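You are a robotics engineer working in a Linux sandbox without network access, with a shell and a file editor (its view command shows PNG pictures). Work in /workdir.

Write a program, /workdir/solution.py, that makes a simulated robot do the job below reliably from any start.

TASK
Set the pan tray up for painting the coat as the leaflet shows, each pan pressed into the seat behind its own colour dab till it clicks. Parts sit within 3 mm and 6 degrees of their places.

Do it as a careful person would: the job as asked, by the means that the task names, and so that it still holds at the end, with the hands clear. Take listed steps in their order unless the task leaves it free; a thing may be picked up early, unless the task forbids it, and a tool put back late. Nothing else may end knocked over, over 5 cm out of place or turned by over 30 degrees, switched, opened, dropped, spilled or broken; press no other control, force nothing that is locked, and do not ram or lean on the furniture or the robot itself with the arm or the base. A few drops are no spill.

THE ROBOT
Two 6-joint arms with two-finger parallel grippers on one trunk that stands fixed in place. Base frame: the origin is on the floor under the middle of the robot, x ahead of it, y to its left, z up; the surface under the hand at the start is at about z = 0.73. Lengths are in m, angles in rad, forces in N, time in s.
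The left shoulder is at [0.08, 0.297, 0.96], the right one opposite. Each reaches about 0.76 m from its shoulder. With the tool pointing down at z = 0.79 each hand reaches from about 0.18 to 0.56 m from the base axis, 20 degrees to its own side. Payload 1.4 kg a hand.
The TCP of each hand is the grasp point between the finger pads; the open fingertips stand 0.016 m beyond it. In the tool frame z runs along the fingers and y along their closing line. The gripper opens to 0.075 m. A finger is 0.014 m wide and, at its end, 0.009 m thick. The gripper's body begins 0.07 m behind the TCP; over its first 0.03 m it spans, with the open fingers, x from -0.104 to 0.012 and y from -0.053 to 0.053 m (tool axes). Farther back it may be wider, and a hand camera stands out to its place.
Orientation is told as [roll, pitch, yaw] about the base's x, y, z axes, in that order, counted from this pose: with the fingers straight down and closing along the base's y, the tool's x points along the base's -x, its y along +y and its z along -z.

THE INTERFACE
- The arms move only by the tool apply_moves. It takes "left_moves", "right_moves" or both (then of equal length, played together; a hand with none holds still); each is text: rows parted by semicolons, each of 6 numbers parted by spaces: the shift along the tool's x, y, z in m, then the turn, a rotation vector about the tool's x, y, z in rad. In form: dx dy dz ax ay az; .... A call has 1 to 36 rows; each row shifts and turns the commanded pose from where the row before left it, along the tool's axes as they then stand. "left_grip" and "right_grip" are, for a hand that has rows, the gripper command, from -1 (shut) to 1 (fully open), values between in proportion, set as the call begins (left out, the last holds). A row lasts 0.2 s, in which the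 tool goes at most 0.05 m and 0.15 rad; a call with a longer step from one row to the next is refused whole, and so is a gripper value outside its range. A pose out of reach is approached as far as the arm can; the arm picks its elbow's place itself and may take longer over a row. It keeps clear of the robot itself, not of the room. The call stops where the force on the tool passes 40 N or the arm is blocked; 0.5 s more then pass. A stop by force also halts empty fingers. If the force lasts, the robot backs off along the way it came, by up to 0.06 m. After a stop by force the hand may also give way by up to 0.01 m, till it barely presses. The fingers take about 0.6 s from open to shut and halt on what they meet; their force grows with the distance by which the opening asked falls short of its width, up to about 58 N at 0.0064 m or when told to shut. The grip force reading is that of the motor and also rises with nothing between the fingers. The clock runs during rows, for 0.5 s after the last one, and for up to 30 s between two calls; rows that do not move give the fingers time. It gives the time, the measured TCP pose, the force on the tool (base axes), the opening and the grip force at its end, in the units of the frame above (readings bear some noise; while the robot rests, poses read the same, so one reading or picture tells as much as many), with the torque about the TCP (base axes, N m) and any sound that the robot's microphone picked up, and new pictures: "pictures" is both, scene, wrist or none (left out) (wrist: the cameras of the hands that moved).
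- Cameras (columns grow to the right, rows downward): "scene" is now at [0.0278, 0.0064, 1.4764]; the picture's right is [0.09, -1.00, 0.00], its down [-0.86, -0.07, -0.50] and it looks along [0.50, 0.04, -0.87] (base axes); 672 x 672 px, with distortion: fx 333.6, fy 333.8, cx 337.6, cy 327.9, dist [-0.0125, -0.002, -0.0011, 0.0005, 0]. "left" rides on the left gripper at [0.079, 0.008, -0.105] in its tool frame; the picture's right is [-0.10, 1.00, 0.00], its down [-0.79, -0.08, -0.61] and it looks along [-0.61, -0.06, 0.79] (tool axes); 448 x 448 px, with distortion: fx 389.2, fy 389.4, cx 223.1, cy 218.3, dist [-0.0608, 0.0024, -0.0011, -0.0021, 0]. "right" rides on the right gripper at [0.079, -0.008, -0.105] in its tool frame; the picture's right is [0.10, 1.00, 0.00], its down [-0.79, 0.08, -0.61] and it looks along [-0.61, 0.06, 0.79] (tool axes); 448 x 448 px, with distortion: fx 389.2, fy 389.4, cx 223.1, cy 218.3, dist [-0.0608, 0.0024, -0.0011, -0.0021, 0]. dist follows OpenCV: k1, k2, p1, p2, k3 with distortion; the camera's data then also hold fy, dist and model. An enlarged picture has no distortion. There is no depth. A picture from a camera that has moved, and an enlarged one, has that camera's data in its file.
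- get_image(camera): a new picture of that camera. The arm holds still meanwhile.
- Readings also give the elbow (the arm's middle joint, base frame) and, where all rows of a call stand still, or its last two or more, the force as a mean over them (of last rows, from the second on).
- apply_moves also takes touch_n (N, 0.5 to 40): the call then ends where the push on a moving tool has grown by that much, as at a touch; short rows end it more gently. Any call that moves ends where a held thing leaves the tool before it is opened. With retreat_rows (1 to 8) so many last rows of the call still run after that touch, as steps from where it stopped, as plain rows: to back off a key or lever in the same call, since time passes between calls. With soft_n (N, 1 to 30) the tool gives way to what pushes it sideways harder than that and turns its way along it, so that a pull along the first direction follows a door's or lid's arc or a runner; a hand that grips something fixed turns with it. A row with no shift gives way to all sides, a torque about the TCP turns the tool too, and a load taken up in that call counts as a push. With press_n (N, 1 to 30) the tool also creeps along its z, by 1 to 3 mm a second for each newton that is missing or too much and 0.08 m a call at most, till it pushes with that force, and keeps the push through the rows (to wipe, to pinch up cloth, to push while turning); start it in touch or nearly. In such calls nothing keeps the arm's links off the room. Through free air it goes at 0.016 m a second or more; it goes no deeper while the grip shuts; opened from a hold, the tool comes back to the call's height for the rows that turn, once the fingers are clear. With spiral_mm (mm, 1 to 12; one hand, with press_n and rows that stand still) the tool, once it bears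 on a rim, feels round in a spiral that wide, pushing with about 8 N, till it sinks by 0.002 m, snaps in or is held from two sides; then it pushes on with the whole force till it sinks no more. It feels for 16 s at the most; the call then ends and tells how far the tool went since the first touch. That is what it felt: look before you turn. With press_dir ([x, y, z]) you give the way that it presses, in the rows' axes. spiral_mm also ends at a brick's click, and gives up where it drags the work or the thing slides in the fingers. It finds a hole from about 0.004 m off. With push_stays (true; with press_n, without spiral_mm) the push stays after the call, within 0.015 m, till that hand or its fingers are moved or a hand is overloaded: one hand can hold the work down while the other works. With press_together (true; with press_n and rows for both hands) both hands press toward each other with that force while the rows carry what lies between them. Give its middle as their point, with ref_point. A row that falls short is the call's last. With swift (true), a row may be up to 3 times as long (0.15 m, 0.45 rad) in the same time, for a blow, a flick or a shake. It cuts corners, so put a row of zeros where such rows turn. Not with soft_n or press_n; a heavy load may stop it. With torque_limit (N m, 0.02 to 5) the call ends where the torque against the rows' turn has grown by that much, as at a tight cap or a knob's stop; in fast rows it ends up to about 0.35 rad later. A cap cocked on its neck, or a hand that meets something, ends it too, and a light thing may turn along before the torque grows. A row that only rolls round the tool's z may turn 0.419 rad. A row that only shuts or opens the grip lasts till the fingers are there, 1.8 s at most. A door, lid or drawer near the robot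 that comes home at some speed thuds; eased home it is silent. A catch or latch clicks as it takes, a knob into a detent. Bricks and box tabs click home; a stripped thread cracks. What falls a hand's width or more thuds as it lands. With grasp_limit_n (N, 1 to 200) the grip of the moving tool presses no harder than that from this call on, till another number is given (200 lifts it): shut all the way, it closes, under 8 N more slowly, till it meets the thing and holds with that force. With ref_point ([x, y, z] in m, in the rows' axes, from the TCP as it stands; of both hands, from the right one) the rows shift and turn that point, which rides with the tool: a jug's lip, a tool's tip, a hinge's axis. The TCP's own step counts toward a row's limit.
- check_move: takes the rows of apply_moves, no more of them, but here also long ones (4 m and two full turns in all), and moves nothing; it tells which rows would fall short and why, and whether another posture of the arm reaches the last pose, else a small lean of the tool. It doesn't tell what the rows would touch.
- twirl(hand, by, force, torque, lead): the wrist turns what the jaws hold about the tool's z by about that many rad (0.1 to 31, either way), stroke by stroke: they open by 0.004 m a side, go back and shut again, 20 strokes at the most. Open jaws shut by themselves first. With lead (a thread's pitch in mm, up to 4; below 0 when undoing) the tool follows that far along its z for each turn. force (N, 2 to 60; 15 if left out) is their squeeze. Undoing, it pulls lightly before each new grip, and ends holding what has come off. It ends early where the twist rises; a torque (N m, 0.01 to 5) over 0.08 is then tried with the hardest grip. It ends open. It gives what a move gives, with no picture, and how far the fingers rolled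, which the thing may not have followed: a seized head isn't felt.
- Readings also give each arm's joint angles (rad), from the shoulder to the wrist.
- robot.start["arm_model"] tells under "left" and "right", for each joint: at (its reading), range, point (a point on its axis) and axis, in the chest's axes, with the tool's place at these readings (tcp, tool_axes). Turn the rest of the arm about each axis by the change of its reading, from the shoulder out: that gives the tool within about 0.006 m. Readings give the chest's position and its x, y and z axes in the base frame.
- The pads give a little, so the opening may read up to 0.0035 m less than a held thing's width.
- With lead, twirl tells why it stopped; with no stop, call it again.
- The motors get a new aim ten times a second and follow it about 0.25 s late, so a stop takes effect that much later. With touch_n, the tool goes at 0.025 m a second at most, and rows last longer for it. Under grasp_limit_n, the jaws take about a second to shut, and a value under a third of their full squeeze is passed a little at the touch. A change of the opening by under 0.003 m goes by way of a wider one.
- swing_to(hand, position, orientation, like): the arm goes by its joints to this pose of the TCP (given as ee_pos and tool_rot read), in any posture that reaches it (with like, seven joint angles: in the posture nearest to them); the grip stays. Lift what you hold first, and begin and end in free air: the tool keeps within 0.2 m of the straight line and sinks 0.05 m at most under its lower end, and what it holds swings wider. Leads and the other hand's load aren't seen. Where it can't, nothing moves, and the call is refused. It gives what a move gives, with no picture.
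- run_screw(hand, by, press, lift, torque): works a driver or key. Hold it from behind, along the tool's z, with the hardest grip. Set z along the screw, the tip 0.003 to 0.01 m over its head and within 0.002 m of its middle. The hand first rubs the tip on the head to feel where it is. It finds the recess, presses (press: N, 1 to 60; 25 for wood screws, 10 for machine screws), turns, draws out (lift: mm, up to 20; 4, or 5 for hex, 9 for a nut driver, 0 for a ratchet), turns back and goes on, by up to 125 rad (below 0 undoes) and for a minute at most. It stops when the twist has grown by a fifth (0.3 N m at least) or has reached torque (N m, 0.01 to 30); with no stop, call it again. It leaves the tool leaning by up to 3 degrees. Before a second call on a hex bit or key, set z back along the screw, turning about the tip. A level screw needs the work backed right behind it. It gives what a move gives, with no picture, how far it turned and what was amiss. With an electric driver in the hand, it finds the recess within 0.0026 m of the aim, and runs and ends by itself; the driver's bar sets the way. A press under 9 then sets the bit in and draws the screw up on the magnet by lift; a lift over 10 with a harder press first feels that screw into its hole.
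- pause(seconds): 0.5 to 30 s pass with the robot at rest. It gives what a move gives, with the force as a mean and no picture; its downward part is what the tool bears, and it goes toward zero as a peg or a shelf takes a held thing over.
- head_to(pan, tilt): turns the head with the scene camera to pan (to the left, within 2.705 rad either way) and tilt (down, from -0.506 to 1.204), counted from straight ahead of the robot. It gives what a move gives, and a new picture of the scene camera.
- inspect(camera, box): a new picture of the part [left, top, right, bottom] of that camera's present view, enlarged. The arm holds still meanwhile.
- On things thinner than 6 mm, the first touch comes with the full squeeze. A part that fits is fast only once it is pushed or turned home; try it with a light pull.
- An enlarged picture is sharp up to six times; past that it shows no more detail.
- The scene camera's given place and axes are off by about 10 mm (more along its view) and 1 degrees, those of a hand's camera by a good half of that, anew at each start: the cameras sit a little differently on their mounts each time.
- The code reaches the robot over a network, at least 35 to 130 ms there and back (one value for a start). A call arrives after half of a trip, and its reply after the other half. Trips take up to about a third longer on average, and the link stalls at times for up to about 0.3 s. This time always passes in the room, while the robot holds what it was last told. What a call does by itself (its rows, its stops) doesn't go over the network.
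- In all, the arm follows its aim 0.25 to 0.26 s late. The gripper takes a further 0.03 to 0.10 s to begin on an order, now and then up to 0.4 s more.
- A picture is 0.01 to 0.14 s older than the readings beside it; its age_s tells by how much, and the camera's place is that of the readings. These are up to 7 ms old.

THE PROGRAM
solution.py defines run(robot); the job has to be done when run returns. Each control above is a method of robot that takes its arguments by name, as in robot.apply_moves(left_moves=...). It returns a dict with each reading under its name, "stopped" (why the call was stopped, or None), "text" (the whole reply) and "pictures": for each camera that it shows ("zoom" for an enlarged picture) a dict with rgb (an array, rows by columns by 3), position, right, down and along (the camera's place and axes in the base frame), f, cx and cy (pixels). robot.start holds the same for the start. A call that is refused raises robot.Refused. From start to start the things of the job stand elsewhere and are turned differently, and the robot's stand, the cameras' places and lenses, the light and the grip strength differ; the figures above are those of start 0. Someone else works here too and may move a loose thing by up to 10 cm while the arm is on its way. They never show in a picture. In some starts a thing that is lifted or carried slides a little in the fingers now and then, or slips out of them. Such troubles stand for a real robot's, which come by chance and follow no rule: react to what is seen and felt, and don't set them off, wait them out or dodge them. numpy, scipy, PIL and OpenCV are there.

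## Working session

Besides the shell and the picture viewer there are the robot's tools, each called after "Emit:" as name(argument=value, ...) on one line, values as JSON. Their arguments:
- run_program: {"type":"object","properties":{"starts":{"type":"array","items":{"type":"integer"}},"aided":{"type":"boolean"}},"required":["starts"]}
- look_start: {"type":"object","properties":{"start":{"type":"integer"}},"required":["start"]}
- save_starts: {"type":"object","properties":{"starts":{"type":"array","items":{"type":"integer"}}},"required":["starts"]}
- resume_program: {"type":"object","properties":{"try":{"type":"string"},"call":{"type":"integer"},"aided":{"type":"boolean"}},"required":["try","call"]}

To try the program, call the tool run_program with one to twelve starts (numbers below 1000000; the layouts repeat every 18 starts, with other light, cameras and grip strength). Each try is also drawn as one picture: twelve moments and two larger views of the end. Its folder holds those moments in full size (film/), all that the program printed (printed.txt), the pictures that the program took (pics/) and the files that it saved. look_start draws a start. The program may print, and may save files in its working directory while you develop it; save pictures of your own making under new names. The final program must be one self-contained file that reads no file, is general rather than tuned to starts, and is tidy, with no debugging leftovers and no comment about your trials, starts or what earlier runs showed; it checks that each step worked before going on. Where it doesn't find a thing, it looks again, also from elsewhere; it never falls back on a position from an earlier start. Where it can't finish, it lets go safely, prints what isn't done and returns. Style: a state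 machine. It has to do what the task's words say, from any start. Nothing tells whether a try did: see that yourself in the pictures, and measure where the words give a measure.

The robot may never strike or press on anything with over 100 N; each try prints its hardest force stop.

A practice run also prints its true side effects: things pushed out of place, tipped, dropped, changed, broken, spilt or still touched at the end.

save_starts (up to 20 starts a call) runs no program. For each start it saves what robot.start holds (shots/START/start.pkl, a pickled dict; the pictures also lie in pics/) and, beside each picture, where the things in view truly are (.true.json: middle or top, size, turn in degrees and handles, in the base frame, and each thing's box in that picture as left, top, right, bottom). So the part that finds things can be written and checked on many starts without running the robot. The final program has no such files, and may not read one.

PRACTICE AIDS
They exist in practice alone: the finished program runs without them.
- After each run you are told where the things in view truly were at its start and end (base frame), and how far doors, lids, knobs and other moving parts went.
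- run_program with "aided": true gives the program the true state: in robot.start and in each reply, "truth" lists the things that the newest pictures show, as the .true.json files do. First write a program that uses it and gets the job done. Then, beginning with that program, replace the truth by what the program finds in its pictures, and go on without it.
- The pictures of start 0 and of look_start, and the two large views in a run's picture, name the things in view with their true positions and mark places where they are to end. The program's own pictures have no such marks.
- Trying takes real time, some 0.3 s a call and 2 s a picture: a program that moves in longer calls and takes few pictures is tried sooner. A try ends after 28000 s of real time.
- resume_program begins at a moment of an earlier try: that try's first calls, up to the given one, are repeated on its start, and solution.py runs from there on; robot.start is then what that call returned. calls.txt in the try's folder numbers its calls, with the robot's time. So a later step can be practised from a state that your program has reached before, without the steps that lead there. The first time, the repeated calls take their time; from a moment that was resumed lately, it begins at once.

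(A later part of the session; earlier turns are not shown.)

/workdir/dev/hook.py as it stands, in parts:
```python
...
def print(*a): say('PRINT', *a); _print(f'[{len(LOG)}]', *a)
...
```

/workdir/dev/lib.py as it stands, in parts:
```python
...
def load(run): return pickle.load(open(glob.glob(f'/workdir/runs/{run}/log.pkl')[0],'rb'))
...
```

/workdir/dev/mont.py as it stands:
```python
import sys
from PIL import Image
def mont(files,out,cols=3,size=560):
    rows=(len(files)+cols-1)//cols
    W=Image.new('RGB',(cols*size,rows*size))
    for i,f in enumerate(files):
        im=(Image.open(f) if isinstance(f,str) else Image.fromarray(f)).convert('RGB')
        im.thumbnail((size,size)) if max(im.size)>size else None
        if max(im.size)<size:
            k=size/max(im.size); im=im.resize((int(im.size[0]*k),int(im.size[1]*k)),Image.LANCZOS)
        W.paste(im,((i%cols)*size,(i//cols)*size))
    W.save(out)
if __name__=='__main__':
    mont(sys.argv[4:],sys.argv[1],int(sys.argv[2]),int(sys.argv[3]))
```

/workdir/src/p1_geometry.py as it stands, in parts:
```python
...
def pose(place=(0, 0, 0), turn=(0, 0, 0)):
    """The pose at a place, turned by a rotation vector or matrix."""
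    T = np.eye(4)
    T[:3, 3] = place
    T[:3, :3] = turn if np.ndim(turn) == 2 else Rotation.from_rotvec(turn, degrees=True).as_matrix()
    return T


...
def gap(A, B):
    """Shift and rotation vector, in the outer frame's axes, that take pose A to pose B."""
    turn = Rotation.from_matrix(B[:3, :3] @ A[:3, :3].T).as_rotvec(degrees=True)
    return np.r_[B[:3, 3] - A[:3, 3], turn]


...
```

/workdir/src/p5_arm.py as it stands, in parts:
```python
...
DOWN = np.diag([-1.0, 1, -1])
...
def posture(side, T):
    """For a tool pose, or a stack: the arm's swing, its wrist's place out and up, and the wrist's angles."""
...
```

Emit:
run_program(starts=[0])

```text
start 0: the program ran to its end; ended at 140 s after 84 calls; force stops 0; side effects: pal yellow is still touched; picture: runs/008_start0/film.png
truly, at the start (base frame, m): steel dipper middle [0.466, -0.22, 0.753], turned 25.0 degrees; mixing dish middle [0.535, -0.164, 0.747], turned -10.0 degrees; black brush rest middle [0.279, -0.041, 0.75], turned -45.0 degrees; blue sable brush middle [0.326, -0.222, 0.751], turned -180.0 degrees; yellow sable brush middle [0.386, -0.222, 0.751], turned -180.0 degrees; olive green pan middle [0.32, 0.335, 0.745], turned -90.0 degrees; ultramarine blue pan middle [0.32, 0.277, 0.745], turned -90.0 degrees; lemon yellow pan middle [0.32, 0.219, 0.745], turned -90.0 degrees; crimson red pan middle [0.395, 0.335, 0.745], turned -90.0 degrees; chestnut orange pan middle [0.395, 0.277, 0.745], turned -90.0 degrees; rose pink pan middle [0.395, 0.219, 0.745], turned -90.0 degrees; white pan middle [0.47, 0.335, 0.745], turned -90.0 degrees; black pan middle [0.47, 0.277, 0.745], turned -90.0 degrees; violet pan middle [0.463, 0.201, 0.745], turned -112.0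 degrees; umber brown pan middle [0.545, 0.335, 0.745], turned -90.0 degrees; pan tray middle [0.45, 0.03, 0.755], turned -90.0 degrees
truly, at the end (base frame, m): steel dipper middle [0.706, -0.298, 0.745], turned -108.0 degrees; steel dipper middle [0.466, -0.22, 0.753], turned 25.0 degrees; mixing dish middle [0.535, -0.164, 0.747], turned -10.0 degrees; black brush rest middle [0.279, -0.041, 0.75], turned -45.0 degrees; blue sable brush middle [0.326, -0.222, 0.751], turned -180.0 degrees; yellow sable brush middle [0.386, -0.222, 0.751], turned -180.0 degrees; olive green pan middle [0.32, 0.335, 0.745], turned -90.0 degrees; ultramarine blue pan middle [0.32, 0.277, 0.745], turned -90.0 degrees; lemon yellow pan middle [0.217, 0.453, 0.96], turned -1.0 degrees; crimson red pan middle [0.395, 0.335, 0.745], turned -90.0 degrees; chestnut orange pan middle [0.395, 0.277, 0.745], turned -90.0 degrees; rose pink pan middle [0.395, 0.219, 0.745], turned -90.0 degrees; white pan middle [0.518, 0.138, 0.756], turned -90.0 degrees; black pan middle [0.47, 0.277, 0.745], turned -90.0 degrees; violet pan middle [0.463, 0.201, 0.745], turned -112.0 degrees; umber brown pan middle [0.545, 0.335, 0.745], turned -90.0 degrees
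[83] pan 2 of the back row: the left arm does not reach its aim
real 179 calls 84 sim 139.8
```

```bash
cd /workdir/runs/008_start0 && cat trace.txt; ls | head -50
```

```text
[5 t0] start tray [456.28  32.17] missing []
[7 t0]   bearing 0.92 d [ 7.1  -4.93 -2.19  0.81  2.65 -1.62] err [14.6 -8.6 -4.4  0.8  2.6 -1.6] 
[7 t0]   mount [ 6.3  -4.64 -2.11]
[10 t0]   bearing 0.94 d [ 5.9  -0.95 -1.39 -1.17 -1.26  1.98] err [ 2.1  3.9 -0.6 -1.2 -1.3  2. ] 
[10 t0]   mount [-0.95  2.12  1.39]
[10 t0] == pan 1 of the back row at [472. 336. 745.] tilt 0: left c3.6 w24/38 lean 10 slack 56,38 
[12 t0]   spot 0.81 sd [0.4  0.06 0.54 0.51 0.53 0.26] d [-1.8  0.4  1.6  0.9  0.2 -0. ] err [ 0.8  1.7  1.  -0.3 -1.1  2. ]
[17 t0]   spot 0.76 sd [0.37 0.05 0.39 0.42 0.4  0.24] d [ 0.   0.5  0.4 -0.5  0.5 -0. ] err [ 2.4  3.7  1.2 -0.8 -0.6  2. ]
[24 t0]   feel 0.71 w 22.4 sd [0.54 0.24 0.53 0.77 0.43 0.9 ] grip-plan [-1.05 -0.3  -2.01 -0.17 -0.38 -0.82]
[26 t0]   feel 0.83 w 22.4 sd [0.51 0.24 0.49 0.78 0.38 0.87] grip-plan [-1.27 -0.29 -2.05 -0.32  0.75 -0.82]
[26 t0]   bearing 0.94 d [-0.7   2.15  0.78 -0.25  0.02 -0.23] err [ 1.5  6.7  0.5 -1.4 -1.1  1.8] off [ -1.03  -0.11 -23.73   0.37  -0.58   0.53]
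[31 t0]   feel 0.86 w 22.4 sd [0.51 0.27 0.49 0.89 0.38 0.93] grip-plan [-0.83 -0.28 -2.59 -0.04  1.16 -0.76]
[31 t0]   bearing 0.82 d [ 0.3   0.51 -0.34 -0.25  0.41 -0.01] err [ 3.   8.   0.  -1.6 -0.7  1.8] off [ 0.87 -1.12 -4.25  0.28 -0.77  0.11]
[36 t0]   feel 0.80 w 22.4 sd [0.62 0.3  0.57 0.95 0.42 1.06] grip-plan [-1.41 -0.46 -1.82  0.22  0.8  -0.46]
[36 t0]   bearing 0.88 d [ 0.49 -0.34 -1.1   0.25 -1.03  0.22] err [ 0.4  6.9 -0.9 -1.4 -1.8  2. ] off [-1.68  0.67 -4.42 -0.33  1.42 -0.06]
[41 t0]   feel 0.89 w 22.4 sd [0.45 0.21 0.46 0.74 0.4  0.8 ] grip-plan [-2.07 -0.27 -2.06 -0.42 -1.62 -0.71]
[41 t0]   bearing 0.90 d [-1.05 -0.61  0.78 -0.02  0.55 -0.22] err [ 1.   6.3 -0.2 -1.4 -1.2  1.7] off [ 1.24  0.5  -4.86 -0.52  1.62 -0.08]
[46 t0]   feel 0.79 w 22.4 sd [0.48 0.25 0.51 0.86 0.43 0.9 ] grip-plan [-2.15 -0.31 -1.93 -0.4  -1.62 -0.82]
[46 t0]   bearing 0.94 d [ 0.15  0.38  0.02  0.15 -0.03 -0.01] err [ 1.   6.2 -0.2 -1.2 -1.2  1.7] off [ 0.48 -0.89 -3.33  0.09 -0.29  0.16]
[51 t0]   feel 0.72 w 22.4 sd [0.52 0.25 0.53 0.83 0.46 0.94] grip-plan [-1.78 -0.31 -2.37 -0.34 -1.34 -0.79]
[51 t0]   bearing 0.94 d [-0.06  0.13  0.13  0.01  0.01  0.11] err [ 1.   6.4 -0.1 -1.2 -1.2  1.8] off [ 2.02 -1.38 -4.37  0.07 -0.4   0.01]
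[56 t0]   feel 0.72 w 22.4 sd [0.51 0.26 0.51 0.85 0.45 0.93] grip-plan [-1.3  -0.18 -3.02 -0.04 -1.04 -0.62]
[56 t0]   bearing 0.91 d [ 0.79  0.34 -0.38  0.   -0.35  0.15] err [ 0.7  6.7 -0.4 -1.2 -1.6  2. ] off [-1.96 -0.27 -7.87  0.18  0.33  0.05]
[61 t103.8]   MOVE {'press_n': 12} F [-1.4, 0.8, 7.4] w 0.0224 None left joints allow a turn about the tool's z of: [2.443, -1.745] | heard: snap
[62 t0]   feel 0.88 w 22.4 sd [0.44 0.2  0.46 0.74 0.36 0.73] grip-plan [-0.17 -0.34 -3.5  -0.38  1.28 -1.02]
[62 t0]   pressed: off [ 1.2  -0.05  0.48 -0.31 -2.16 -0.38]
[65 t0]   bearing 0.90 d [-0.31  0.    0.28  0.28  0.19  0.05] err [ 1.   5.9 -0.1 -0.9 -1.4  2. ] 
[65 t0]   check 0.00 off [ 1.2  -0.05  0.48 -0.31 -2.16 -0.38] home True
[65 t0] == pan 2 of the back row at [324. 219. 745.] tilt 0: left c4.3 w34/48 lean 10 slack 39,26 
[67 t0]   spot 0.90 sd [0.11 0.34 0.49 0.54 0.93 0.52] d [-0.2 -4.1  0.2  1.  -0.3 -0. ] err [ 1.  -2.8  0.4  0.1 -1.2  2. ]
[70 t0]   spot 0.71 sd [0.08 0.36 0.38 0.44 0.6  0.46] d [ 0.   0.6 -0.2 -0.6  0.  -0. ] err [ 1.1 -0.5  0.3 -0.5 -1.2  2. ]
[77 t0]   feel 0.80 w 32.6 sd [0.2  0.57 0.58 0.52 1.41 1.29] grip-plan [-2.68 -0.04  2.65 -0.42 -1.65 -0.34]
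[79 t0]   feel 0.79 w 32.6 sd [0.26 0.55 0.61 0.53 1.82 1.58] grip-plan [-3.6   0.    4.52 -0.69 -5.15 -0.13]
[79 t0]   bearing 0.85 d [ 0.23  1.94 -0.87 -0.1   0.44  0.09] err [ 3.1  6.1 -0.6 -1.  -0.7  2.1] off [ -3.16  -0.62 -21.36   3.88   0.48   0.1 ]
[83 t133.7] PRINT pan 2 of the back row: the left arm does not reach its aim
[83 t133.7]   recover
[84 t139.8]   finishcalls.txt
film
film.png
log.pkl
ov_0005_start0.jpg
ov_0005_start1.jpg
ov_0007_tray.jpg
ov_0010_tray.jpg
ov_0012_spot.jpg
ov_0017_spot.jpg
ov_0024_feel.jpg
ov_0026_feel.jpg
ov_0026_tray.jpg
ov_0031_feel.jpg
ov_0031_tray.jpg
ov_0036_feel.jpg
ov_0036_tray.jpg
ov_0041_feel.jpg
ov_0041_tray.jpg
ov_0046_feel.jpg
ov_0046_tray.jpg
ov_0051_feel.jpg
ov_0051_tray.jpg
ov_0056_feel.jpg
ov_0056_tray.jpg
ov_0062_feel.jpg
ov_0065_check.jpg
ov_0065_tray.jpg
ov_0067_spot.jpg
ov_0070_spot.jpg
ov_0077_feel.jpg
ov_0079_feel.jpg
ov_0079_tray.jpg
pics
printed.txt
solution.py
trace.txt
```

```bash
cd /workdir && cat > dev/mv.py <<'EOF'
from lib import *
def rd(r,arm):
    return pose(1000*np.array(r[arm+'_ee_pos']),Rotation.from_euler('xyz',r[arm+'_tool_rot']).as_matrix()@DOWN)
def moves(run,a,b):
    L=load(run)['log'];last={}
    for i,(n,k,r) in enumerate(L,1):
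        if 'left_ee_pos' not in r: continue
        if n=='apply_moves':
            arm='left' if 'left_moves' in k else 'right'
            if a<=i<=b:
                T=last[arm];rows=k[arm+'_moves'].split(';')
                for row in rows:
                    v=np.array(row.split(),float);T=T@pose(v[:3]*1000,np.degrees(v[3:]))
                print(i,r['time_s'],len(rows),'cmd',gap(last[arm],T),'got',gap(last[arm],rd(r,arm)),'F',r[arm+'_contact_force'],{a:b for a,b in k.items() if 'moves' not in a and 'dir' not in a})
        for arm in ('left','right'): last[arm]=rd(r,arm)
if __name__=='__main__': moves(sys.argv[1],int(sys.argv[2]),int(sys.argv[3]))
EOF
cd dev; python3 mv.py 008_start0 11 84; cd ../runs/008_start0; python3 ../../dev/mont.py /tmp/a.png 3 620 ov_0017_spot.jpg ov_0036_feel.jpg ov_0036_tray.jpg ov_0065_check.jpg ov_0070_spot.jpg ov_0079_feel.jpg
```

```text
11 53.0 17 cmd [ 61.08 288.59 -29.42   1.92  -8.77  -1.84] got [ 62.3  290.7  -32.9    2.45  -7.97  -2.16] F [2.3, -0.1, -0.9] {'left_grip': np.float64(0.01333333333333342)}
13 54.8 4 cmd [  0.46  -2.54 -27.17  -1.43  -0.95   1.15] got [  2.9   -1.6  -20.6   -1.08  -1.85   0.99] F [-0.2, -0.2, 0.5] {}
14 55.9 2 cmd [-2.45 -0.94 -6.57 -0.35  0.9   0.14] got [-3.6  -1.   -8.2  -0.37  1.21  0.39] F [-5.8, -0.7, 1.4] {}
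15 57.0 2 cmd [ 1.16  0.06  1.63  0.02 -0.31 -0.25] got [ 2.2  -1.2   1.4   0.22 -0.29 -0.25] F [4.4, 1.0, -1.6] {}
16 58.0 2 cmd [-1.05  1.26  0.23 -0.2  -0.02  0.  ] got [-1.    1.2  -0.9  -0.4   0.07  0.05] F [1.1, 0.1, 0.5] {}
18 59.5 3 cmd [-0.01 -0.48 -8.26  0.68 -0.6  -0.01] got [ 0.3  -0.2  -6.8   0.49 -0.98 -0.15] F [-0.1, 0.9, -0.3] {}
19 60.6 2 cmd [-0.31 -0.28 -1.46  0.19  0.38  0.14] got [-1.1  -0.2  -1.   -0.11  0.29 -0.02] F [-1.4, 0.3, 0.6] {}
20 61.7 2 cmd [ 0.79 -0.08 -0.46  0.3   0.09  0.16] got [ 1.9   0.1  -0.4   0.4   0.22  0.52] F [-1.0, -0.2, 0.8] {}
21 62.7 2 cmd [-1.11 -0.18 -0.06 -0.1  -0.13 -0.37] got [-1.7   0.5  -2.1  -0.   -0.   -0.46] F [0.0, 0.8, 0.8] {}
22 63.8 1 cmd [0. 0. 0. 0. 0. 0.] got [0.  0.1 0.  0.  0.  0. ] F [0.6, -0.1, -0.2] {'left_grip': -1.0}
23 65.1 3 cmd [ 0.  0. 12.  0.  0.  0.] got [-2.3   0.    8.2  -0.1   0.46  0.1 ] F [5.1, 1.0, -2.7] {}
25 68.7 13 cmd [  51.87 -194.59   20.89    0.27    0.37   -1.16] got [  53.2  -196.5    27.2    -0.01   -0.17   -1.49] F [-0.9, 1.4, -0.2] {}
27 70.7 3 cmd [ -1.17  -0.3  -18.28   0.36  -0.61   0.51] got [ -1.     0.5  -18.     0.5   -0.25   0.6 ] F [-1.1, 0.4, 0.6] {}
28 71.8 2 cmd [-0.17 -0.8  -0.28 -0.14 -0.36 -0.09] got [ 0.6  -0.4  -1.9   0.09 -0.52 -0.1 ] F [1.6, -0.7, 1.2] {}
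29 72.8 2 cmd [-0.77 -0.4   1.62 -0.23  0.16  0.  ] got [ 0.   -0.1   0.1  -0.11  0.    0.1 ] F [1.8, 0.3, 0.9] {}
30 73.9 2 cmd [-0.77 -0.3   1.52 -0.12  0.16 -0.09] got [-1.3   0.3   0.2   0.12  0.11 -0.1 ] F [4.3, -1.5, -0.3] {}
32 75.3 2 cmd [ 0.69 -1.27  1.19  0.26 -0.78  0.09] got [-0.7  -0.4  -0.8  -0.   -0.11  0.  ] F [1.6, -1.0, 0.4] {}
33 76.4 2 cmd [ 1.39 -0.87  1.99  0.26 -0.66  0.09] got [-0.4  -1.3   0.   -0.01 -0.29 -0.11] F [0.2, 0.0, -1.5] {}
34 77.5 2 cmd [ 1.79  0.43  1.99  0.27 -0.38  0.2 ] got [ 2.1   0.5   2.5   0.55 -0.37  0.5 ] F [0.0, 1.0, 0.2] {}
35 78.6 2 cmd [-0.31 -0.07 -0.51 -0.28 -0.01 -0.3 ] got [-0.1  -0.4   0.1  -0.   -0.06 -0.11] F [1.4, -1.1, -1.0] {}
37 80.0 2 cmd [-1.31  0.91  1.3  -0.28  1.43 -0.02] got [-0.1   0.4   4.2  -0.31  0.64 -0.35] F [-0.8, 0.2, -0.4] {}
38 81.1 2 cmd [-1.21  0.51 -2.9   0.03  0.79  0.32] got [ 0.6  -0.4   0.2  -0.05  0.29  0.33] F [1.1, -0.1, 0.6] {}
39 82.1 2 cmd [-1.81  0.91 -3.1   0.08  0.5  -0.01] got [-2.5   1.2  -3.7   0.14  0.8  -0.04] F [-2.0, 0.3, 0.3] {}
40 83.2 2 cmd [ 0.69 -0.29  0.6  -0.07 -0.3   0.03] got [ 0.1  -0.3  -1.1  -0.12 -0.05 -0.02] F [3.7, -1.5, -0.4] {}
42 84.6 2 cmd [ 1.65  0.78  0.84 -0.47  1.64 -0.03] got [ 2.1   0.8   2.9  -0.47  1.11  0.16] F [-2.0, 0.6, 0.8] {}
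43 85.7 2 cmd [-0.45 -0.02 -2.06 -0.    0.53 -0.19] got [-0.1  -0.1  -2.6   0.25  0.57  0.03] F [-1.5, 0.2, -0.1] {}
44 86.8 2 cmd [-0.35  0.08  0.54 -0.25 -0.03 -0.22] got [-0.3  -0.2   0.2  -0.5   0.25 -0.46] F [-4.2, 2.2, -0.5] {}
45 87.9 2 cmd [-0.05  0.28  0.34  0.25 -0.28  0.25] got [-0.7   0.9  -1.7   0.06  0.05  0.01] F [0.2, -0.4, -0.6] {}
47 89.3 2 cmd [ 0.4  -0.95  2.13  0.08 -0.3   0.15] got [ 0.3  -0.6  -0.7  -0.07 -0.4   0.39] F [1.4, -0.5, -0.8] {}
48 90.4 2 cmd [ 0.1  -0.35  2.83  0.15  0.1  -0.25] got [-0.2  -0.1   3.8   0.3   0.33 -0.08] F [-0.6, 1.0, -1.1] {}
49 91.5 2 cmd [ 0.3  -0.25 -0.97 -0.14 -0.23 -0.17] got [ 0.3  -0.4  -0.5  -0.01 -0.23 -0.29] F [1.0, -1.2, -0.4] {}
50 92.6 2 cmd [-0.    0.15 -0.47 -0.14 -0.    0.12] got [-1.5   1.4  -2.1  -0.17  0.12  0.04] F [2.0, 0.6, -0.4] {}
52 94.1 2 cmd [ 1.92 -1.44  1.08  0.06 -0.4   0.  ] got [ 3.6  -2.5   5.3  -0.14 -0.74 -0.01] F [3.8, -2.2, -1.5] {}
53 95.1 2 cmd [-1.69  1.06 -4.22  0.2   0.34  0.02] got [-2.9   1.1  -5.3   0.13  0.45  0.07] F [0.5, 0.1, -0.8] {}
54 96.4 2 cmd [ 1.21 -0.04  1.08  0.07 -0.11 -0.06] got [ 1.9  -0.7   2.2   0.16 -0.24 -0.15] F [-9.4, 3.5, 0.4] {}
55 97.5 2 cmd [-0.69  0.66 -1.12 -0.09  0.12  0.09] got [ 0.9   0.4   1.   -0.01 -0.17  0.11] F [1.3, -0.6, 0.1] {}
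57 98.9 2 cmd [-1.86 -0.29 -2.31  0.19  0.32  0.05] got [-2.6   0.9  -3.    0.13  0.45  0.07] F [0.5, -0.2, 0.5] {}
58 100.0 2 cmd [ 0.74 -1.19  0.69  0.06 -0.13 -0.02] got [ 0.4  -0.8   0.5  -0.11  0.   -0.01] F [-1.6, 1.4, 0.6] {}
59 101.0 2 cmd [ 0.34 -0.39  0.19  0.17 -0.13 -0.01] got [ 1.7  -1.1   0.5   0.28 -0.18 -0.08] F [0.5, 0.2, 1.1] {}
60 102.1 2 cmd [-1.36  0.71 -0.31 -0.11  0.05  0.07] got [-1.8   0.6  -1.7   0.12  0.17  0.01] F [1.4, 0.8, 1.1] {}
61 103.8 5 cmd [0. 0. 0. 0. 0. 0.] got [ 0.4   0.3  -4.9  -0.18 -0.28 -0.02] F [-1.4, 0.8, 7.4] {'press_n': 12}
63 105.7 1 cmd [0. 0. 0. 0. 0. 0.] got [ 0.    0.2   0.8  -0.   -0.11  0.11] F [0.0, -0.3, 0.1] {'left_grip': np.float64(-0.264)}
64 107.6 6 cmd [ 0.    0.01 25.   -0.   -0.   -0.  ] got [-5.1   1.3   0.    0.21  0.91  0.02] F [0.2, -0.7, -0.1] {}
66 112.5 18 cmd [-189.21   79.93   28.88   -3.71    0.13  -89.33] got [-186.     78.     35.     -3.31   -0.2   -88.77] F [1.4, -1.0, -0.8] {'left_grip': np.float64(0.28)}
68 114.5 5 cmd [ -3.16   6.02 -35.23  -1.08   0.77  -0.67] got [ -2.3    5.   -34.1   -0.79   0.36  -1.03] F [-0.4, 0.2, 1.0] {}
69 115.5 2 cmd [-0.86  1.02 -1.13 -0.28  0.42  0.36] got [-0.9   1.1  -1.4  -0.51  0.3   0.01] F [-0.4, 0.6, 1.5] {}
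71 117.1 3 cmd [ 0.04 -0.72 -8.51  0.79  0.1   0.53] got [-0.7  -1.   -9.    0.18  0.5   0.94] F [-0.4, 0.6, 1.1] {}
72 118.1 2 cmd [ 0.74  0.28  0.49  0.61 -0.4  -0.42] got [ 0.7   0.2  -0.3   0.45 -0.4  -0.45] F [0.3, -0.2, 0.3] {}
73 119.2 2 cmd [ 0.04  0.08  0.79  0.15 -0.    0.03] got [-0.1   0.4   0.1   0.17 -0.    0.  ] F [0.0, 0.3, -0.3] {}
74 120.3 2 cmd [ 0.14 -0.32  0.69 -0.02  0.    0.03] got [-0.1  -0.3   0.    0.   -0.   -0.11] F [0.0, -0.6, 0.0] {}
75 121.8 1 cmd [0. 0. 0. 0. 0. 0.] got [ 0.7  -0.3   0.4   0.23 -0.12  0.02] F [-0.6, 0.4, 0.5] {'left_grip': -1.0}
76 123.2 4 cmd [ 0.  0. 12.  0.  0.  0.] got [-3.    0.8   9.9   0.18  0.39 -0.06] F [-1.9, 1.5, 1.1] {}
78 127.9 18 cmd [ 202.21 -115.87   19.8     1.62   -0.01   -0.41] got [ 205.   -115.9    27.9     1.3    -0.6    -0.43] F [-1.8, 1.1, 0.2] {}
80 130.4 3 cmd [ -2.54  -2.11 -15.23   3.9    0.34   0.06] got [ -4.1   -2.4  -16.9    3.8    0.57  -0.13] F [-2.9, 1.0, -0.4] {}
81 131.4 2 cmd [ 1.56  0.29  1.67  0.1  -0.24  0.18] got [ 2.4  -0.6   1.4   0.11 -0.23  0.42] F [-2.3, 1.8, -0.1] {}
82 132.6 2 cmd [-0.84  0.89  0.27 -0.01 -0.   -0.24] got [-1.2   0.5  -2.    0.12  0.23 -0.13] F [6.9, -4.9, -0.5] {}
83 133.7 2 cmd [ 0.36  0.39  2.27 -0.13 -0.23 -0.11] got [-1.1   2.   -2.2   0.06  0.23 -0.19] F [1.6, -0.8, -0.6] {}
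84 139.8 26 cmd [-302.82  343.01  199.75    5.75    1.45   89.68] got [-301.7   342.2   198.9     5.22    1.31   89.45] F [0.4, 0.0, -0.6] {}
```

View /tmp/a.png

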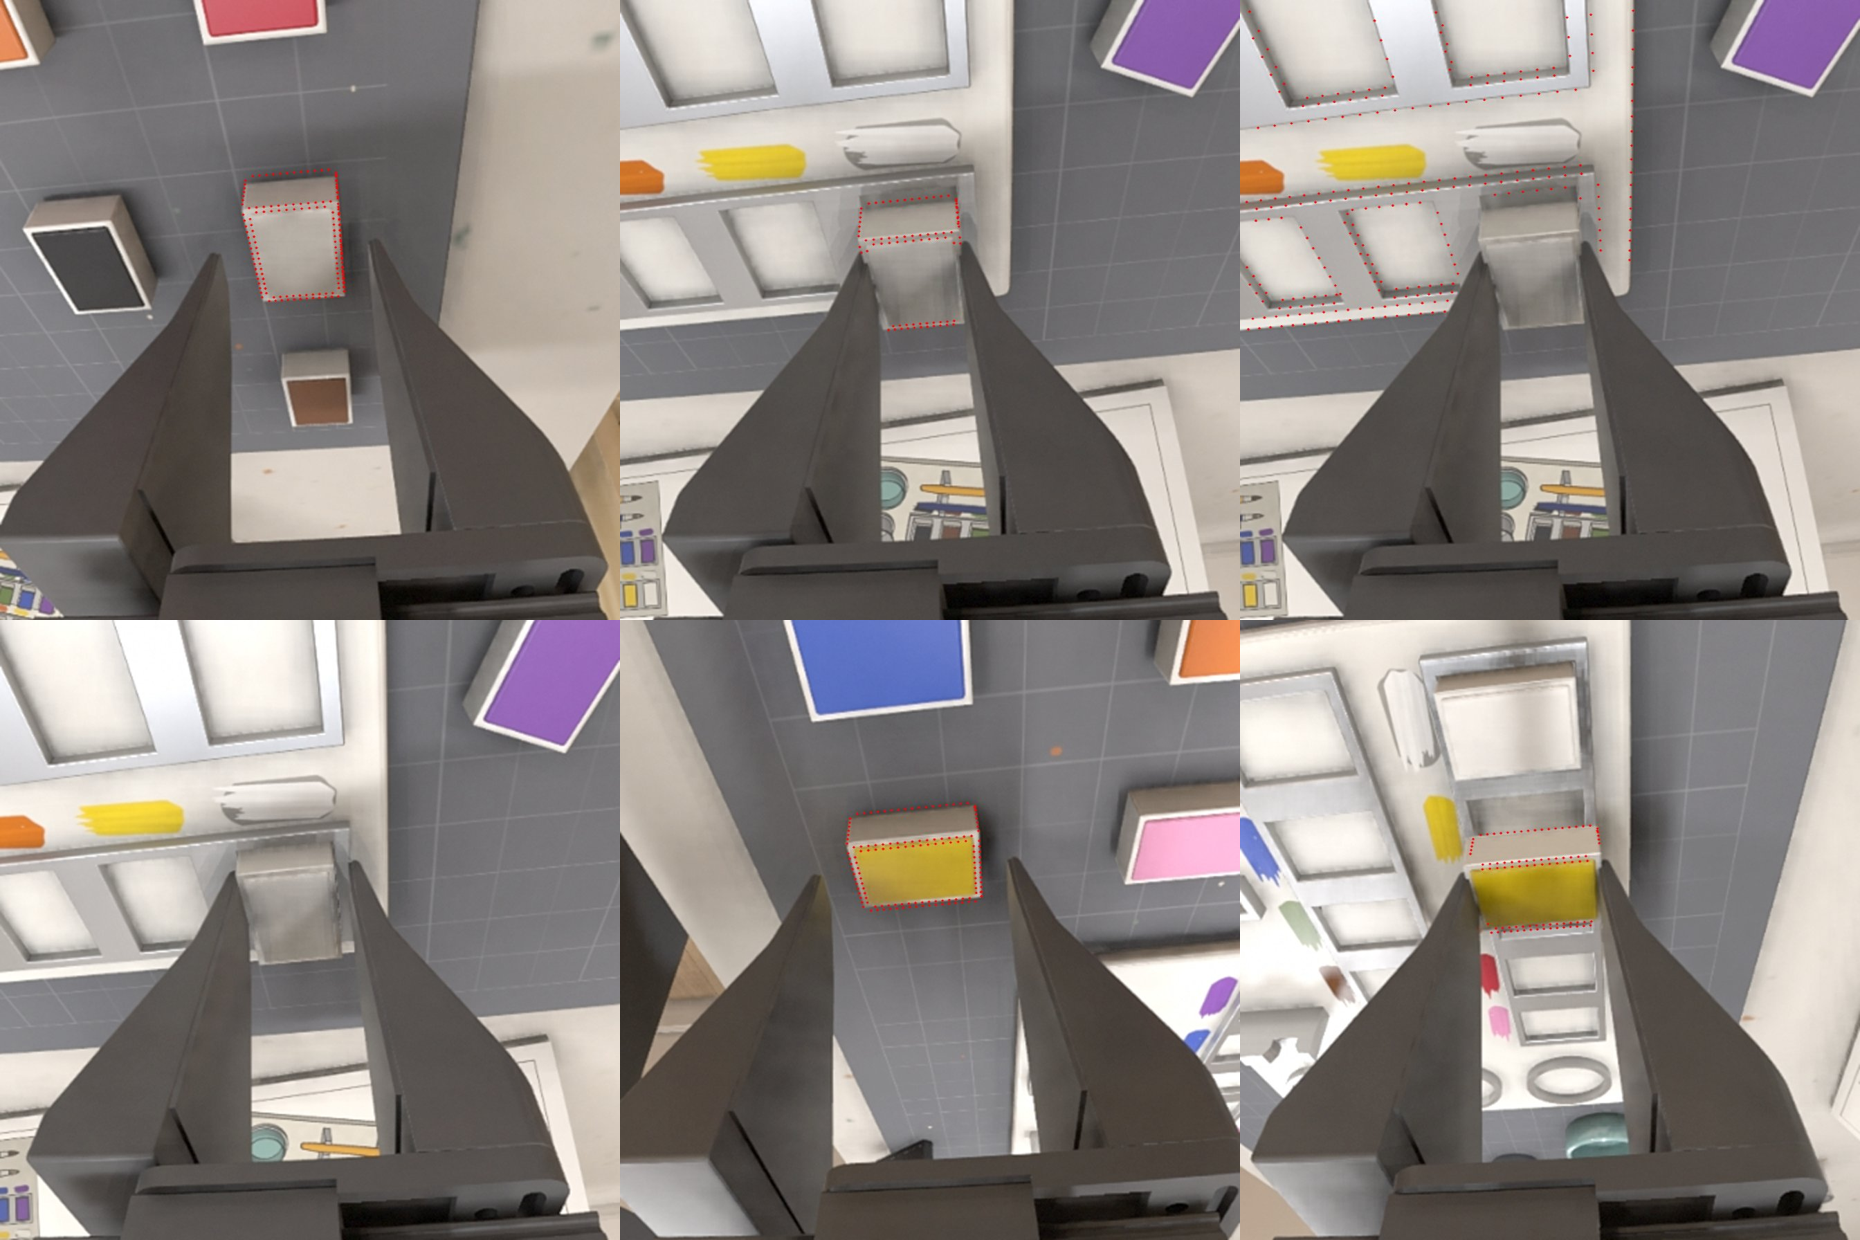

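```bash
cd /workdir && cat > dev/jt.py <<'EOF'
from mv import *
import matplotlib; matplotlib.use('Agg'); import matplotlib.pyplot as plt
def joints(side,T):
    swing,out,up,pitch,yaw,roll=posture(side,T);st=np.hypot(out,up)
    bend=np.arccos(np.clip((st**2-264**2-252.24**2)/(2*264*252.24),-1,1))
    sh=np.arctan2(out,up)-np.arctan2(252.24*np.sin(bend),264+252.24*np.cos(bend));el=bend+0.2402
    return np.array([swing,sh,el,pitch-sh-el,yaw,roll])
def series(run,arm):
    L=load(run)['log'];side=1 if arm=='left' else -1;C=None;out=[]
    for i,(n,k,r) in enumerate(L,1):
        if n!='apply_moves' or arm+'_moves' not in k: continue
        if C is None: C=rd(r,arm);continue
        for row in k[arm+'_moves'].split(';'):
            v=np.array(row.split(),float);C=C@pose(v[:3]*1000,np.degrees(v[3:]))
        out.append((i,joints(side,C),joints(side,rd(r,arm)),gap(C,rd(r,arm)),np.array(r[arm+'_joint angles'])))
    return out
if __name__=='__main__':
    S=series(sys.argv[1],sys.argv[2]);a,b=int(sys.argv[3]),int(sys.argv[4])
    for k in range(1,len(S)):
        i,c,m,g,_=S[k]
        if a<=i<=b: print(i,'dc',np.round((c-S[k-1][1])*1000,1),'dm',np.round((m-S[k-1][2])*1000,1),'m-c',np.round((m-c)*1000,1),g[:3].round(1))
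EOF
cd dev; python3 jt.py 008_start0 left 9 84; python3 -c "
from lib import *
L=load('008_start0')['log']
for i in (61,63,64): print(L[i-1][2]['text'])"
```

```text
time_s: 103.8
left_ee_pos: [0.5141, 0.1388, 0.771]
left_tool_rot: [0.023, -0.131, -0.04]
left_contact_force: [-1.4, 0.8, 7.4]
left_mean force: [0.0, -0.13, 5.49]
left_ft_torque: [-0.06, -0.29, 0.02]
left_width: 0.0224
left_finger_force: 58.1
left_joint angles: [0.335, 1.079, 0.0, 1.014, 0.93, 1.632, 0.295]
left_elbow: [0.2974, 0.2178, 1.0838]
right_ee_pos: [0.2136, -0.4464, 0.9836]
right_tool_rot: [-0.024, -0.04, 0.021]
right_contact_force: [1.1, -0.6, 0.1]
right_mean force: [0.33, -0.13, -0.11]
right_ft_torque: [-0.02, -0.02, 0.0]
right_width: 0.075
right_finger_force: 0.1
right_joint angles: [-0.637, -0.145, 0.0, 1.939, 1.3, 1.566, -0.656]
right_elbow: [0.0407, -0.288, 1.219]
left joints allow a turn about the tool's z of: [2.443, -1.745]
chest position: [-0.0001, -0.0, 0.9599]
chest axes: [[1.0, 0.0, 0.0002], [0.0, 1.0, 0.0], [-0.0002, 0.0, 1.0]]
head pan, tilt: [0.002, 1.052]
heard: snap
time_s: 105.7
left_ee_pos: [0.5141, 0.139, 0.7718]
left_tool_rot: [0.023, -0.133, -0.038]
left_contact_force: [0.0, -0.3, 0.1]
left_mean force: [-0.71, 0.13, 0.32]
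left_ft_torque: [0.03, 0.0, 0.01]
left_width: 0.0278
left_finger_force: 0.2
left_joint angles: [0.335, 1.077, 0.0, 1.014, 0.932, 1.63, 0.295]
left_elbow: [0.2974, 0.2178, 1.0838]
right_ee_pos: [0.2136, -0.4463, 0.9836]
right_tool_rot: [-0.024, -0.04, 0.021]
right_contact_force: [1.2, -0.1, 0.6]
right_mean force: [0.44, -0.06, -0.13]
right_ft_torque: [0.01, 0.0, 0.01]
right_width: 0.075
right_finger_force: 0.2
right_joint angles: [-0.637, -0.145, 0.0, 1.941, 1.3, 1.566, -0.658]
right_elbow: [0.0407, -0.288, 1.219]
left joints allow a turn about the tool's z of: [2.443, -1.745]
chest position: [0.0001, -0.0, 0.9599]
chest axes: [[1.0, 0.0, 0.0], [0.0, 1.0, 0.0], [0.0, 0.0, 1.0]]
head pan, tilt: [0.002, 1.052]
time_s: 107.6
left_ee_pos: [0.509, 0.1403, 0.7718]
left_tool_rot: [0.026, -0.117, -0.038]
left_contact_force: [0.2, -0.7, -0.1]
left_ft_torque: [0.0, 0.0, 0.01]
left_width: 0.0278
left_finger_force: 0.0
left_joint angles: [0.335, 1.07, 0.0, 1.026, 0.941, 1.63, 0.295]
left_elbow: [0.2969, 0.219, 1.0878]
right_ee_pos: [0.2136, -0.4463, 0.9836]
right_tool_rot: [-0.024, -0.04, 0.021]
right_contact_force: [0.8, 0.3, 0.0]
right_ft_torque: [-0.02, 0.0, 0.01]
right_width: 0.075
right_finger_force: 0.1
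right_joint angles: [-0.637, -0.145, 0.0, 1.941, 1.3, 1.566, -0.658]
right_elbow: [0.0407, -0.288, 1.219]
left joints allow a turn about the tool's z of: [2.443, -1.745]
chest position: [0.0001, -0.0, 0.9599]
chest axes: [[1.0, 0.0, 0.0], [0.0, 1.0, 0.0], [0.0, 0.0, 1.0]]
head pan, tilt: [0.002, 1.052]Traceback (most recent call last):
  File "/workdir/dev/jt.py", line 2, in <module>
    import matplotlib; matplotlib.use('Agg'); import matplotlib.pyplot as plt
    ^^^^^^^^^^^^^^^^^
ModuleNotFoundError: No module named 'matplotlib'
```

```bash
cd /workdir/dev && sed -i '/matplotlib/d' jt.py && python3 jt.py 008_start0 left 9 84
```

```text
11 dc [ 646.9 -152.7  362.4 -364.7  -18.8  683. ] dm [ 650.3 -123.5  345.2 -353.7  -26.8  690.2] m-c [-5.6 12.7 -1.2  2.9  5.4  1.3] [-2.  -3.3 -4.7]
13 dc [   5.7   42.    47.6 -104.2   23.8  -18. ] dm [   5.    23.5   50.6 -104.8   19.2  -15.4] m-c [-6.2 -5.8  1.9  2.3  0.9  3.9] [ 0.  -2.5  1.9]
14 dc [ 0.3 18.4 -2.8  0.5  4.5 -3. ] dm [ 0.5 22.4 -2.4  1.5  3.7 -7. ] m-c [-6.  -1.8  2.3  3.3  0.  -0.2] [-1.1 -2.5  0.3]
15 dc [-0.2 -4.1 -0.3 -1.   0.8  4.1] dm [-4.8 -0.5 -5.9  1.  -3.5  0.1] m-c [-10.6   1.8  -3.3   5.3  -4.2  -4.1] [-0.1 -3.8  0. ]
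16 dc [ 4.6 -3.5  5.5 -1.9  4.3  4. ] dm [ 5.8  0.3  3.7 -2.2  7.4  3.8] m-c [-9.4  5.6 -5.1  4.9 -1.1 -4.3] [-0.  -3.9 -1.1]
18 dc [ -5.6   8.7  23.2 -43.4 -11.7  -3.6] dm [ -3.5   1.4  29.5 -48.8  -7.2   0.2] m-c [-7.4 -1.6  1.2 -0.4  3.4 -0.5] [ 0.3 -3.6  0.4]
19 dc [-2.1  7.1 -6.2  5.4 -4.5 -3.8] dm [ 0.3  2.7 -0.2  2.7  1.5  0.4] m-c [-5.  -6.1  7.3 -3.1  9.5  3.6] [-0.5 -3.5  0.8]
20 dc [-2.4  4.5 -6.1  2.8 -6.  -4.1] dm [ -2.7   9.6 -16.    9.7  -9.1 -10.5] m-c [-5.4 -1.  -2.6  3.7  6.4 -2.7] [ 0.6 -3.3  0.9]
21 dc [ 0.3 -5.1  9.9 -6.9  3.1  6.4] dm [  1.2  -0.7  11.5 -10.8   1.5   9.1] m-c [-4.5  3.4 -1.  -0.1  4.8 -0. ] [-0.  -2.6 -1.1]
22 dc [0. 0. 0. 0. 0. 0.] dm [ 0.2  0.  -0.   0.   0.   0.2] m-c [-4.3  3.5 -1.1 -0.1  4.9  0.2] [-0.  -2.5 -1.1]
23 dc [ -0.1 -25.8  -9.2  35.   -0.   -0.1] dm [  1.  -18.7  -4.2  31.1   1.   -0.9] m-c [-3.2 10.7  3.9 -4.1  5.9 -0.5] [-2.3 -2.5 -4.9]
25 dc [-409.7  280.2 -614.9  356.5  -64.7 -384.4] dm [-412.3  262.9 -615.   359.9  -59.  -382. ] m-c [-5.8 -6.6  3.9 -0.7 11.6  1.8] [-1.5 -4.4  2.2]
27 dc [ -3.9  10.8  54.3 -72.2 -11.2 -11.1] dm [ -2.7  17.8  39.6 -57.9 -11.5 -11.6] m-c [ -4.6   0.4 -10.8  13.6  11.3   1.4] [-1.3 -3.8  2.4]
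28 dc [ -1.6  -6.9  14.5 -14.2   0.2   0.1] dm [ -2.   -3.3  14.2 -18.9  -4.5   0.4] m-c [ -5.    3.9 -11.1   9.    6.6   1.7] [-0.5 -3.4  0.8]
29 dc [ 0.3 -3.7  0.6  4.5  4.8 -0.4] dm [ 0.5 -0.6  0.8 -0.7  1.7 -1.4] m-c [ -4.8   7.  -10.8   3.8   3.5   0.7] [ 0.2 -3.1 -0.7]
30 dc [-0.2 -3.1 -0.3  5.2  3.1  1. ] dm [-0.8 -3.7  6.5 -0.3 -1.1  1.1] m-c [-5.5  6.4 -4.  -1.8 -0.8  0.7] [-0.3 -2.5 -2. ]
32 dc [ -4.9  -9.7  13.6 -14.8  -9.6  -5. ] dm [-1.4 -3.5 10.  -8.4 -0.8 -1.3] m-c [-2.  12.6 -7.6  4.6  8.1  4.3] [-1.7 -1.7 -4. ]
33 dc [-3.5 -6.2  3.6 -6.4 -8.9 -3.6] dm [-3.3 -5.2 10.  -9.5 -1.7 -1.1] m-c [-1.8 13.6 -1.2  1.5 15.3  6.8] [-3.5 -2.1 -6. ]
34 dc [-0.2 -1.1 -6.3  3.  -7.2 -2.5] dm [ -1.2   1.7 -13.8  10.  -12.6  -8.1] m-c [-2.8 16.4 -8.7  8.5  9.9  1.3] [-3.1 -2.  -5.5]
35 dc [ 1.1 -2.8  7.4 -7.   5.5  5.6] dm [-1.  -1.1  1.7 -1.7 -0.1  1.1] m-c [ -4.9  18.  -14.4  13.8   4.2  -3.3] [-2.9 -2.4 -4.9]
37 dc [  5.3  16.2 -36.4  41.8  13.8   3.5] dm [  3.6   2.7 -22.5  27.9  10.3   8.1] m-c [-6.6  4.6 -0.5 -0.2  0.8  1.3] [-1.7 -2.9 -2. ]
38 dc [  1.7  13.8 -14.4  14.1   3.5  -4.5] dm [  0.7   8.7 -17.6  13.8   1.6  -5.5] m-c [-7.7 -0.5 -3.7 -0.5 -1.1  0.3] [ 0.1 -3.8  1.1]
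39 dc [1.1 5.1 3.2 0.3 1.8 1. ] dm [ 1.4  8.7 -1.1  6.3  2.6  1.7] m-c [-7.4  3.1 -8.   5.4 -0.3  1. ] [-0.5 -3.5  0.5]
40 dc [-0.3 -3.6  4.3 -5.9 -0.8 -0.7] dm [ 0.   0.7  3.1 -5.4  1.6  0.1] m-c [-7.1  7.4 -9.1  5.9  2.1  1.8] [-1.1 -3.5 -1.2]
42 dc [  8.4  35.8 -71.9  59.9  18.3   6.7] dm [  7.8  24.1 -57.9  49.2  14.7   3.2] m-c [-7.7 -4.4  4.8 -4.8 -1.6 -1.7] [-0.7 -3.5  0.8]
43 dc [  0.6  12.3 -14.9  11.2   3.5   3.5] dm [ -0.5  17.5 -22.9  16.2  -1.   -0.9] m-c [-8.8  0.8 -3.1  0.1 -6.  -6.1] [-0.3 -3.6  0.3]
44 dc [ 1.1 -5.2  7.9 -4.8  4.5  4.4] dm [ 2.3  0.2 -1.   1.5 10.8  9.3] m-c [ -7.5   6.3 -12.1   6.5   0.3  -1.2] [-0.3 -3.8 -0. ]
45 dc [-1.2 -5.4  8.9 -6.4 -6.3 -4.9] dm [ 1.  -1.1  9.2 -6.9 -0.6  1. ] m-c [ -5.3  10.6 -11.7   6.    6.1   4.7] [-0.9 -3.2 -2.1]
47 dc [-2.5 -5.2  1.1 -0.1 -3.6 -4.6] dm [ -1.   -5.7  13.5 -14.5  -2.   -7.7] m-c [-3.8 10.1  0.7 -8.4  7.7  1.6] [-1.  -2.9 -4.9]
48 dc [ -1.5   0.6 -12.6  14.4  -1.6   3. ] dm [ -1.4   3.3 -21.7  25.5  -3.    0.3] m-c [-3.7 12.8 -8.4  2.7  6.3 -1. ] [-1.3 -2.6 -3.9]
49 dc [ -0.   -2.8   9.2 -11.2   1.4   2.8] dm [-1.2 -2.2  6.  -7.9 -0.7  3.9] m-c [ -4.8  13.5 -11.6   6.    4.2   0.1] [-1.3 -2.7 -3.5]
50 dc [ 1.1 -0.7  3.2 -3.3  2.1 -1.2] dm [  2.8  -5.6  19.7 -13.1   3.7   1.8] m-c [-3.1  8.5  4.9 -3.8  5.7  3.1] [-2.8 -1.5 -5.1]
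52 dc [-2.6  2.4 -9.4  0.9 -3.5 -2.1] dm [ -3.   -2.1 -18.4   7.6  -2.2  -2.5] m-c [-3.6  4.1 -4.1  2.9  7.1  2.8] [-1.1 -2.6 -0.9]
53 dc [ 0.5  4.4  9.  -6.7 -1.3  0.3] dm [  0.4   1.8  18.7 -12.2   0.3  -0.9] m-c [-3.7  1.4  5.7 -2.6  8.7  1.5] [-2.4 -2.5 -2. ]
54 dc [ 0.1  2.7 -9.7  5.5 -1.7  1.3] dm [ -1.5   3.7 -16.5   9.7  -3.9   1.5] m-c [-5.3  2.5 -1.1  1.6  6.5  1.8] [-1.7 -3.2 -0.8]
55 dc [ 1.6 -1.1  6.9 -4.3  2.2 -0.3] dm [ 1.1 -1.4 -1.6  0.1 -1.  -0.8] m-c [-5.8  2.2 -9.6  6.   3.4  1.3] [-0.1 -3.5  1.3]
57 dc [-2.1  2.9  4.1 -0.4 -1.6 -2.8] dm [ 0.2  0.4 11.9 -4.1  0.3 -1.1] m-c [-3.5 -0.3 -1.7  2.4  5.3  3. ] [-0.8 -2.3  0.6]
58 dc [-2.3  2.5 -7.8  3.6 -1.9 -1.7] dm [-0.6  1.9 -5.9  3.4  1.8 -0.6] m-c [-1.7 -0.8  0.2  2.2  9.   4.1] [-1.2 -1.9  0.4]
59 dc [-1.7  0.6 -2.   0.3 -3.7 -1.1] dm [ -2.9   8.  -17.8   8.5  -5.8  -0.9] m-c [ -2.9   6.6 -15.6  10.3   7.    4.4] [ 0.2 -2.6  0.7]
60 dc [ 1.2 -7.4 15.6 -8.1  2.  -0.3] dm [-0.4 -3.2 13.4 -6.7 -1.1 -0.5] m-c [ -4.5  10.7 -17.8  11.7   3.9   4.1] [-0.3 -2.7 -0.7]
61 dc [0. 0. 0. 0. 0. 0.] dm [  1.3   1.2  17.5 -24.4   1.6   1.5] m-c [ -3.2  12.   -0.4 -12.7   5.4   5.6] [ 0.1 -2.4 -5.6]
63 dc [0. 0. 0. 0. 0. 0.] dm [ 0.3 -4.   4.4 -2.2 -0.8 -1.7] m-c [ -2.9   8.    4.1 -15.    4.7   3.9] [ 0.1 -2.2 -4.8]
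64 dc [ -0.2 -31.5 -40.9  72.4  -0.   -0.2] dm [-0.3 -6.3 13.4  9.2  1.8 -0.8] m-c [ -3.   33.2  58.3 -78.2   6.4   3.3] [ -5.   -0.8 -29.8]
66 dc [ -23.  -837.8 1259.8 -355.8  213.4 1527.2] dm [ -23.7 -813.3 1231.9 -360.5  209.4 1516.8] m-c [ -3.8  57.7  30.4 -82.9   2.4  -7. ] [ -0.8  -1.3 -21. ]
68 dc [  30.2   84.9   67.9 -139.7   24.1   41.5] dm [  22.8   91.4   57.7 -141.6   16.9   40.6] m-c [-11.2  64.3  20.2 -84.7  -4.7  -7.9] [ -0.2  -2.4 -19.8]
69 dc [6.9 4.  0.3 1.2 7.  0.4] dm [ 8.9  2.5  3.9 -2.9 10.4  8.5] m-c [ -9.2  62.7  23.8 -88.8  -1.4   0.2] [ -0.3  -2.3 -20.1]
71 dc [ -9.8  31.5   3.7 -32.4 -13.1 -18.9] dm [ -3.8  35.5  -0.1 -29.7  -0.8 -20.6] m-c [ -3.2  66.8  20.  -86.1  10.9  -1.5] [ -1.   -2.6 -20.6]
72 dc [ -6.   -1.7   0.6  -1.7 -12.3   1.7] dm [-4.7  0.1  2.3 -5.9 -9.7  3.4] m-c [ -2.   68.6  21.7 -90.3  13.5   0.2] [ -1.   -2.7 -21.4]
73 dc [-1.3 -1.7 -1.8  4.1 -2.6 -1.7] dm [-0.5 -0.2 -0.   1.1 -2.9 -0.4] m-c [ -1.3  70.1  23.4 -93.3  13.2   1.5] [ -1.2  -2.3 -22.1]
74 dc [-0.7 -1.5 -1.8  3.   0.2 -1.3] dm [-1.2 -0.   0.1  0.1  0.   0.8] m-c [ -1.7  71.6  25.2 -96.1  13.    3.6] [ -1.4  -2.3 -22.8]
75 dc [0. 0. 0. 0. 0. 0.] dm [-2.9  0.4 -2.8  1.3 -4.5 -3.1] m-c [ -4.6  72.   22.4 -94.9   8.5   0.5] [ -0.7  -2.6 -22.4]
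76 dc [ -0.4 -35.9 -15.4  51.3  -0.   -0.4] dm [ -1.3 -36.4  -3.3  47.1  -0.7  -0.2] m-c [ -5.6  71.6  34.6 -99.    7.8   0.7] [ -3.7  -1.7 -24.5]
78 dc [  -89.8   842.2 -1542.    699.1   -29.    -82.8] dm [  -87.8   770.3 -1506.6   723.6   -27.6   -80.2] m-c [ -3.5  -0.3  69.9 -74.6   9.2   3.2] [ -1.5  -2.9 -17.6]
80 dc [-24.9  64.3 -57.7  25.7 -59.3 -25. ] dm [-26.2  62.  -47.3  20.2 -56.2 -22.9] m-c [ -4.8  -2.6  80.3 -80.1  12.3   5.3] [ -3.   -3.4 -19.3]
81 dc [  0.8   4.9 -16.1   8.1  -3.4  -2.2] dm [  0.1  13.3 -31.8  15.1  -3.5  -7.2] m-c [ -5.5   5.9  64.6 -73.   12.2   0.3] [ -2.2  -4.3 -19.6]
82 dc [  0.7 -11.5  21.5  -9.8   0.2   5. ] dm [-0.3 -0.1  8.5 -3.8 -0.1  2. ] m-c [ -6.5  17.3  51.6 -67.   11.9  -2.6] [ -2.5  -4.7 -21.8]
83 dc [ 1.  -9.9 10.  -4.6  0.3  3. ] dm [ 2.7 -5.  18.8 -9.4  0.7  6. ] m-c [ -4.8  22.2  60.4 -71.8  12.3   0.4] [ -4.   -3.  -26.3]
84 dc [ 1083.1 -1263.   1120.7   139.6   -77.   -483.3] dm [ 1081.7 -1274.5  1150.    123.5   -85.   -480.4] m-c [ -6.2  10.7  89.7 -87.8   4.3   3.2] [  1.9  -1.  -24.8]
```

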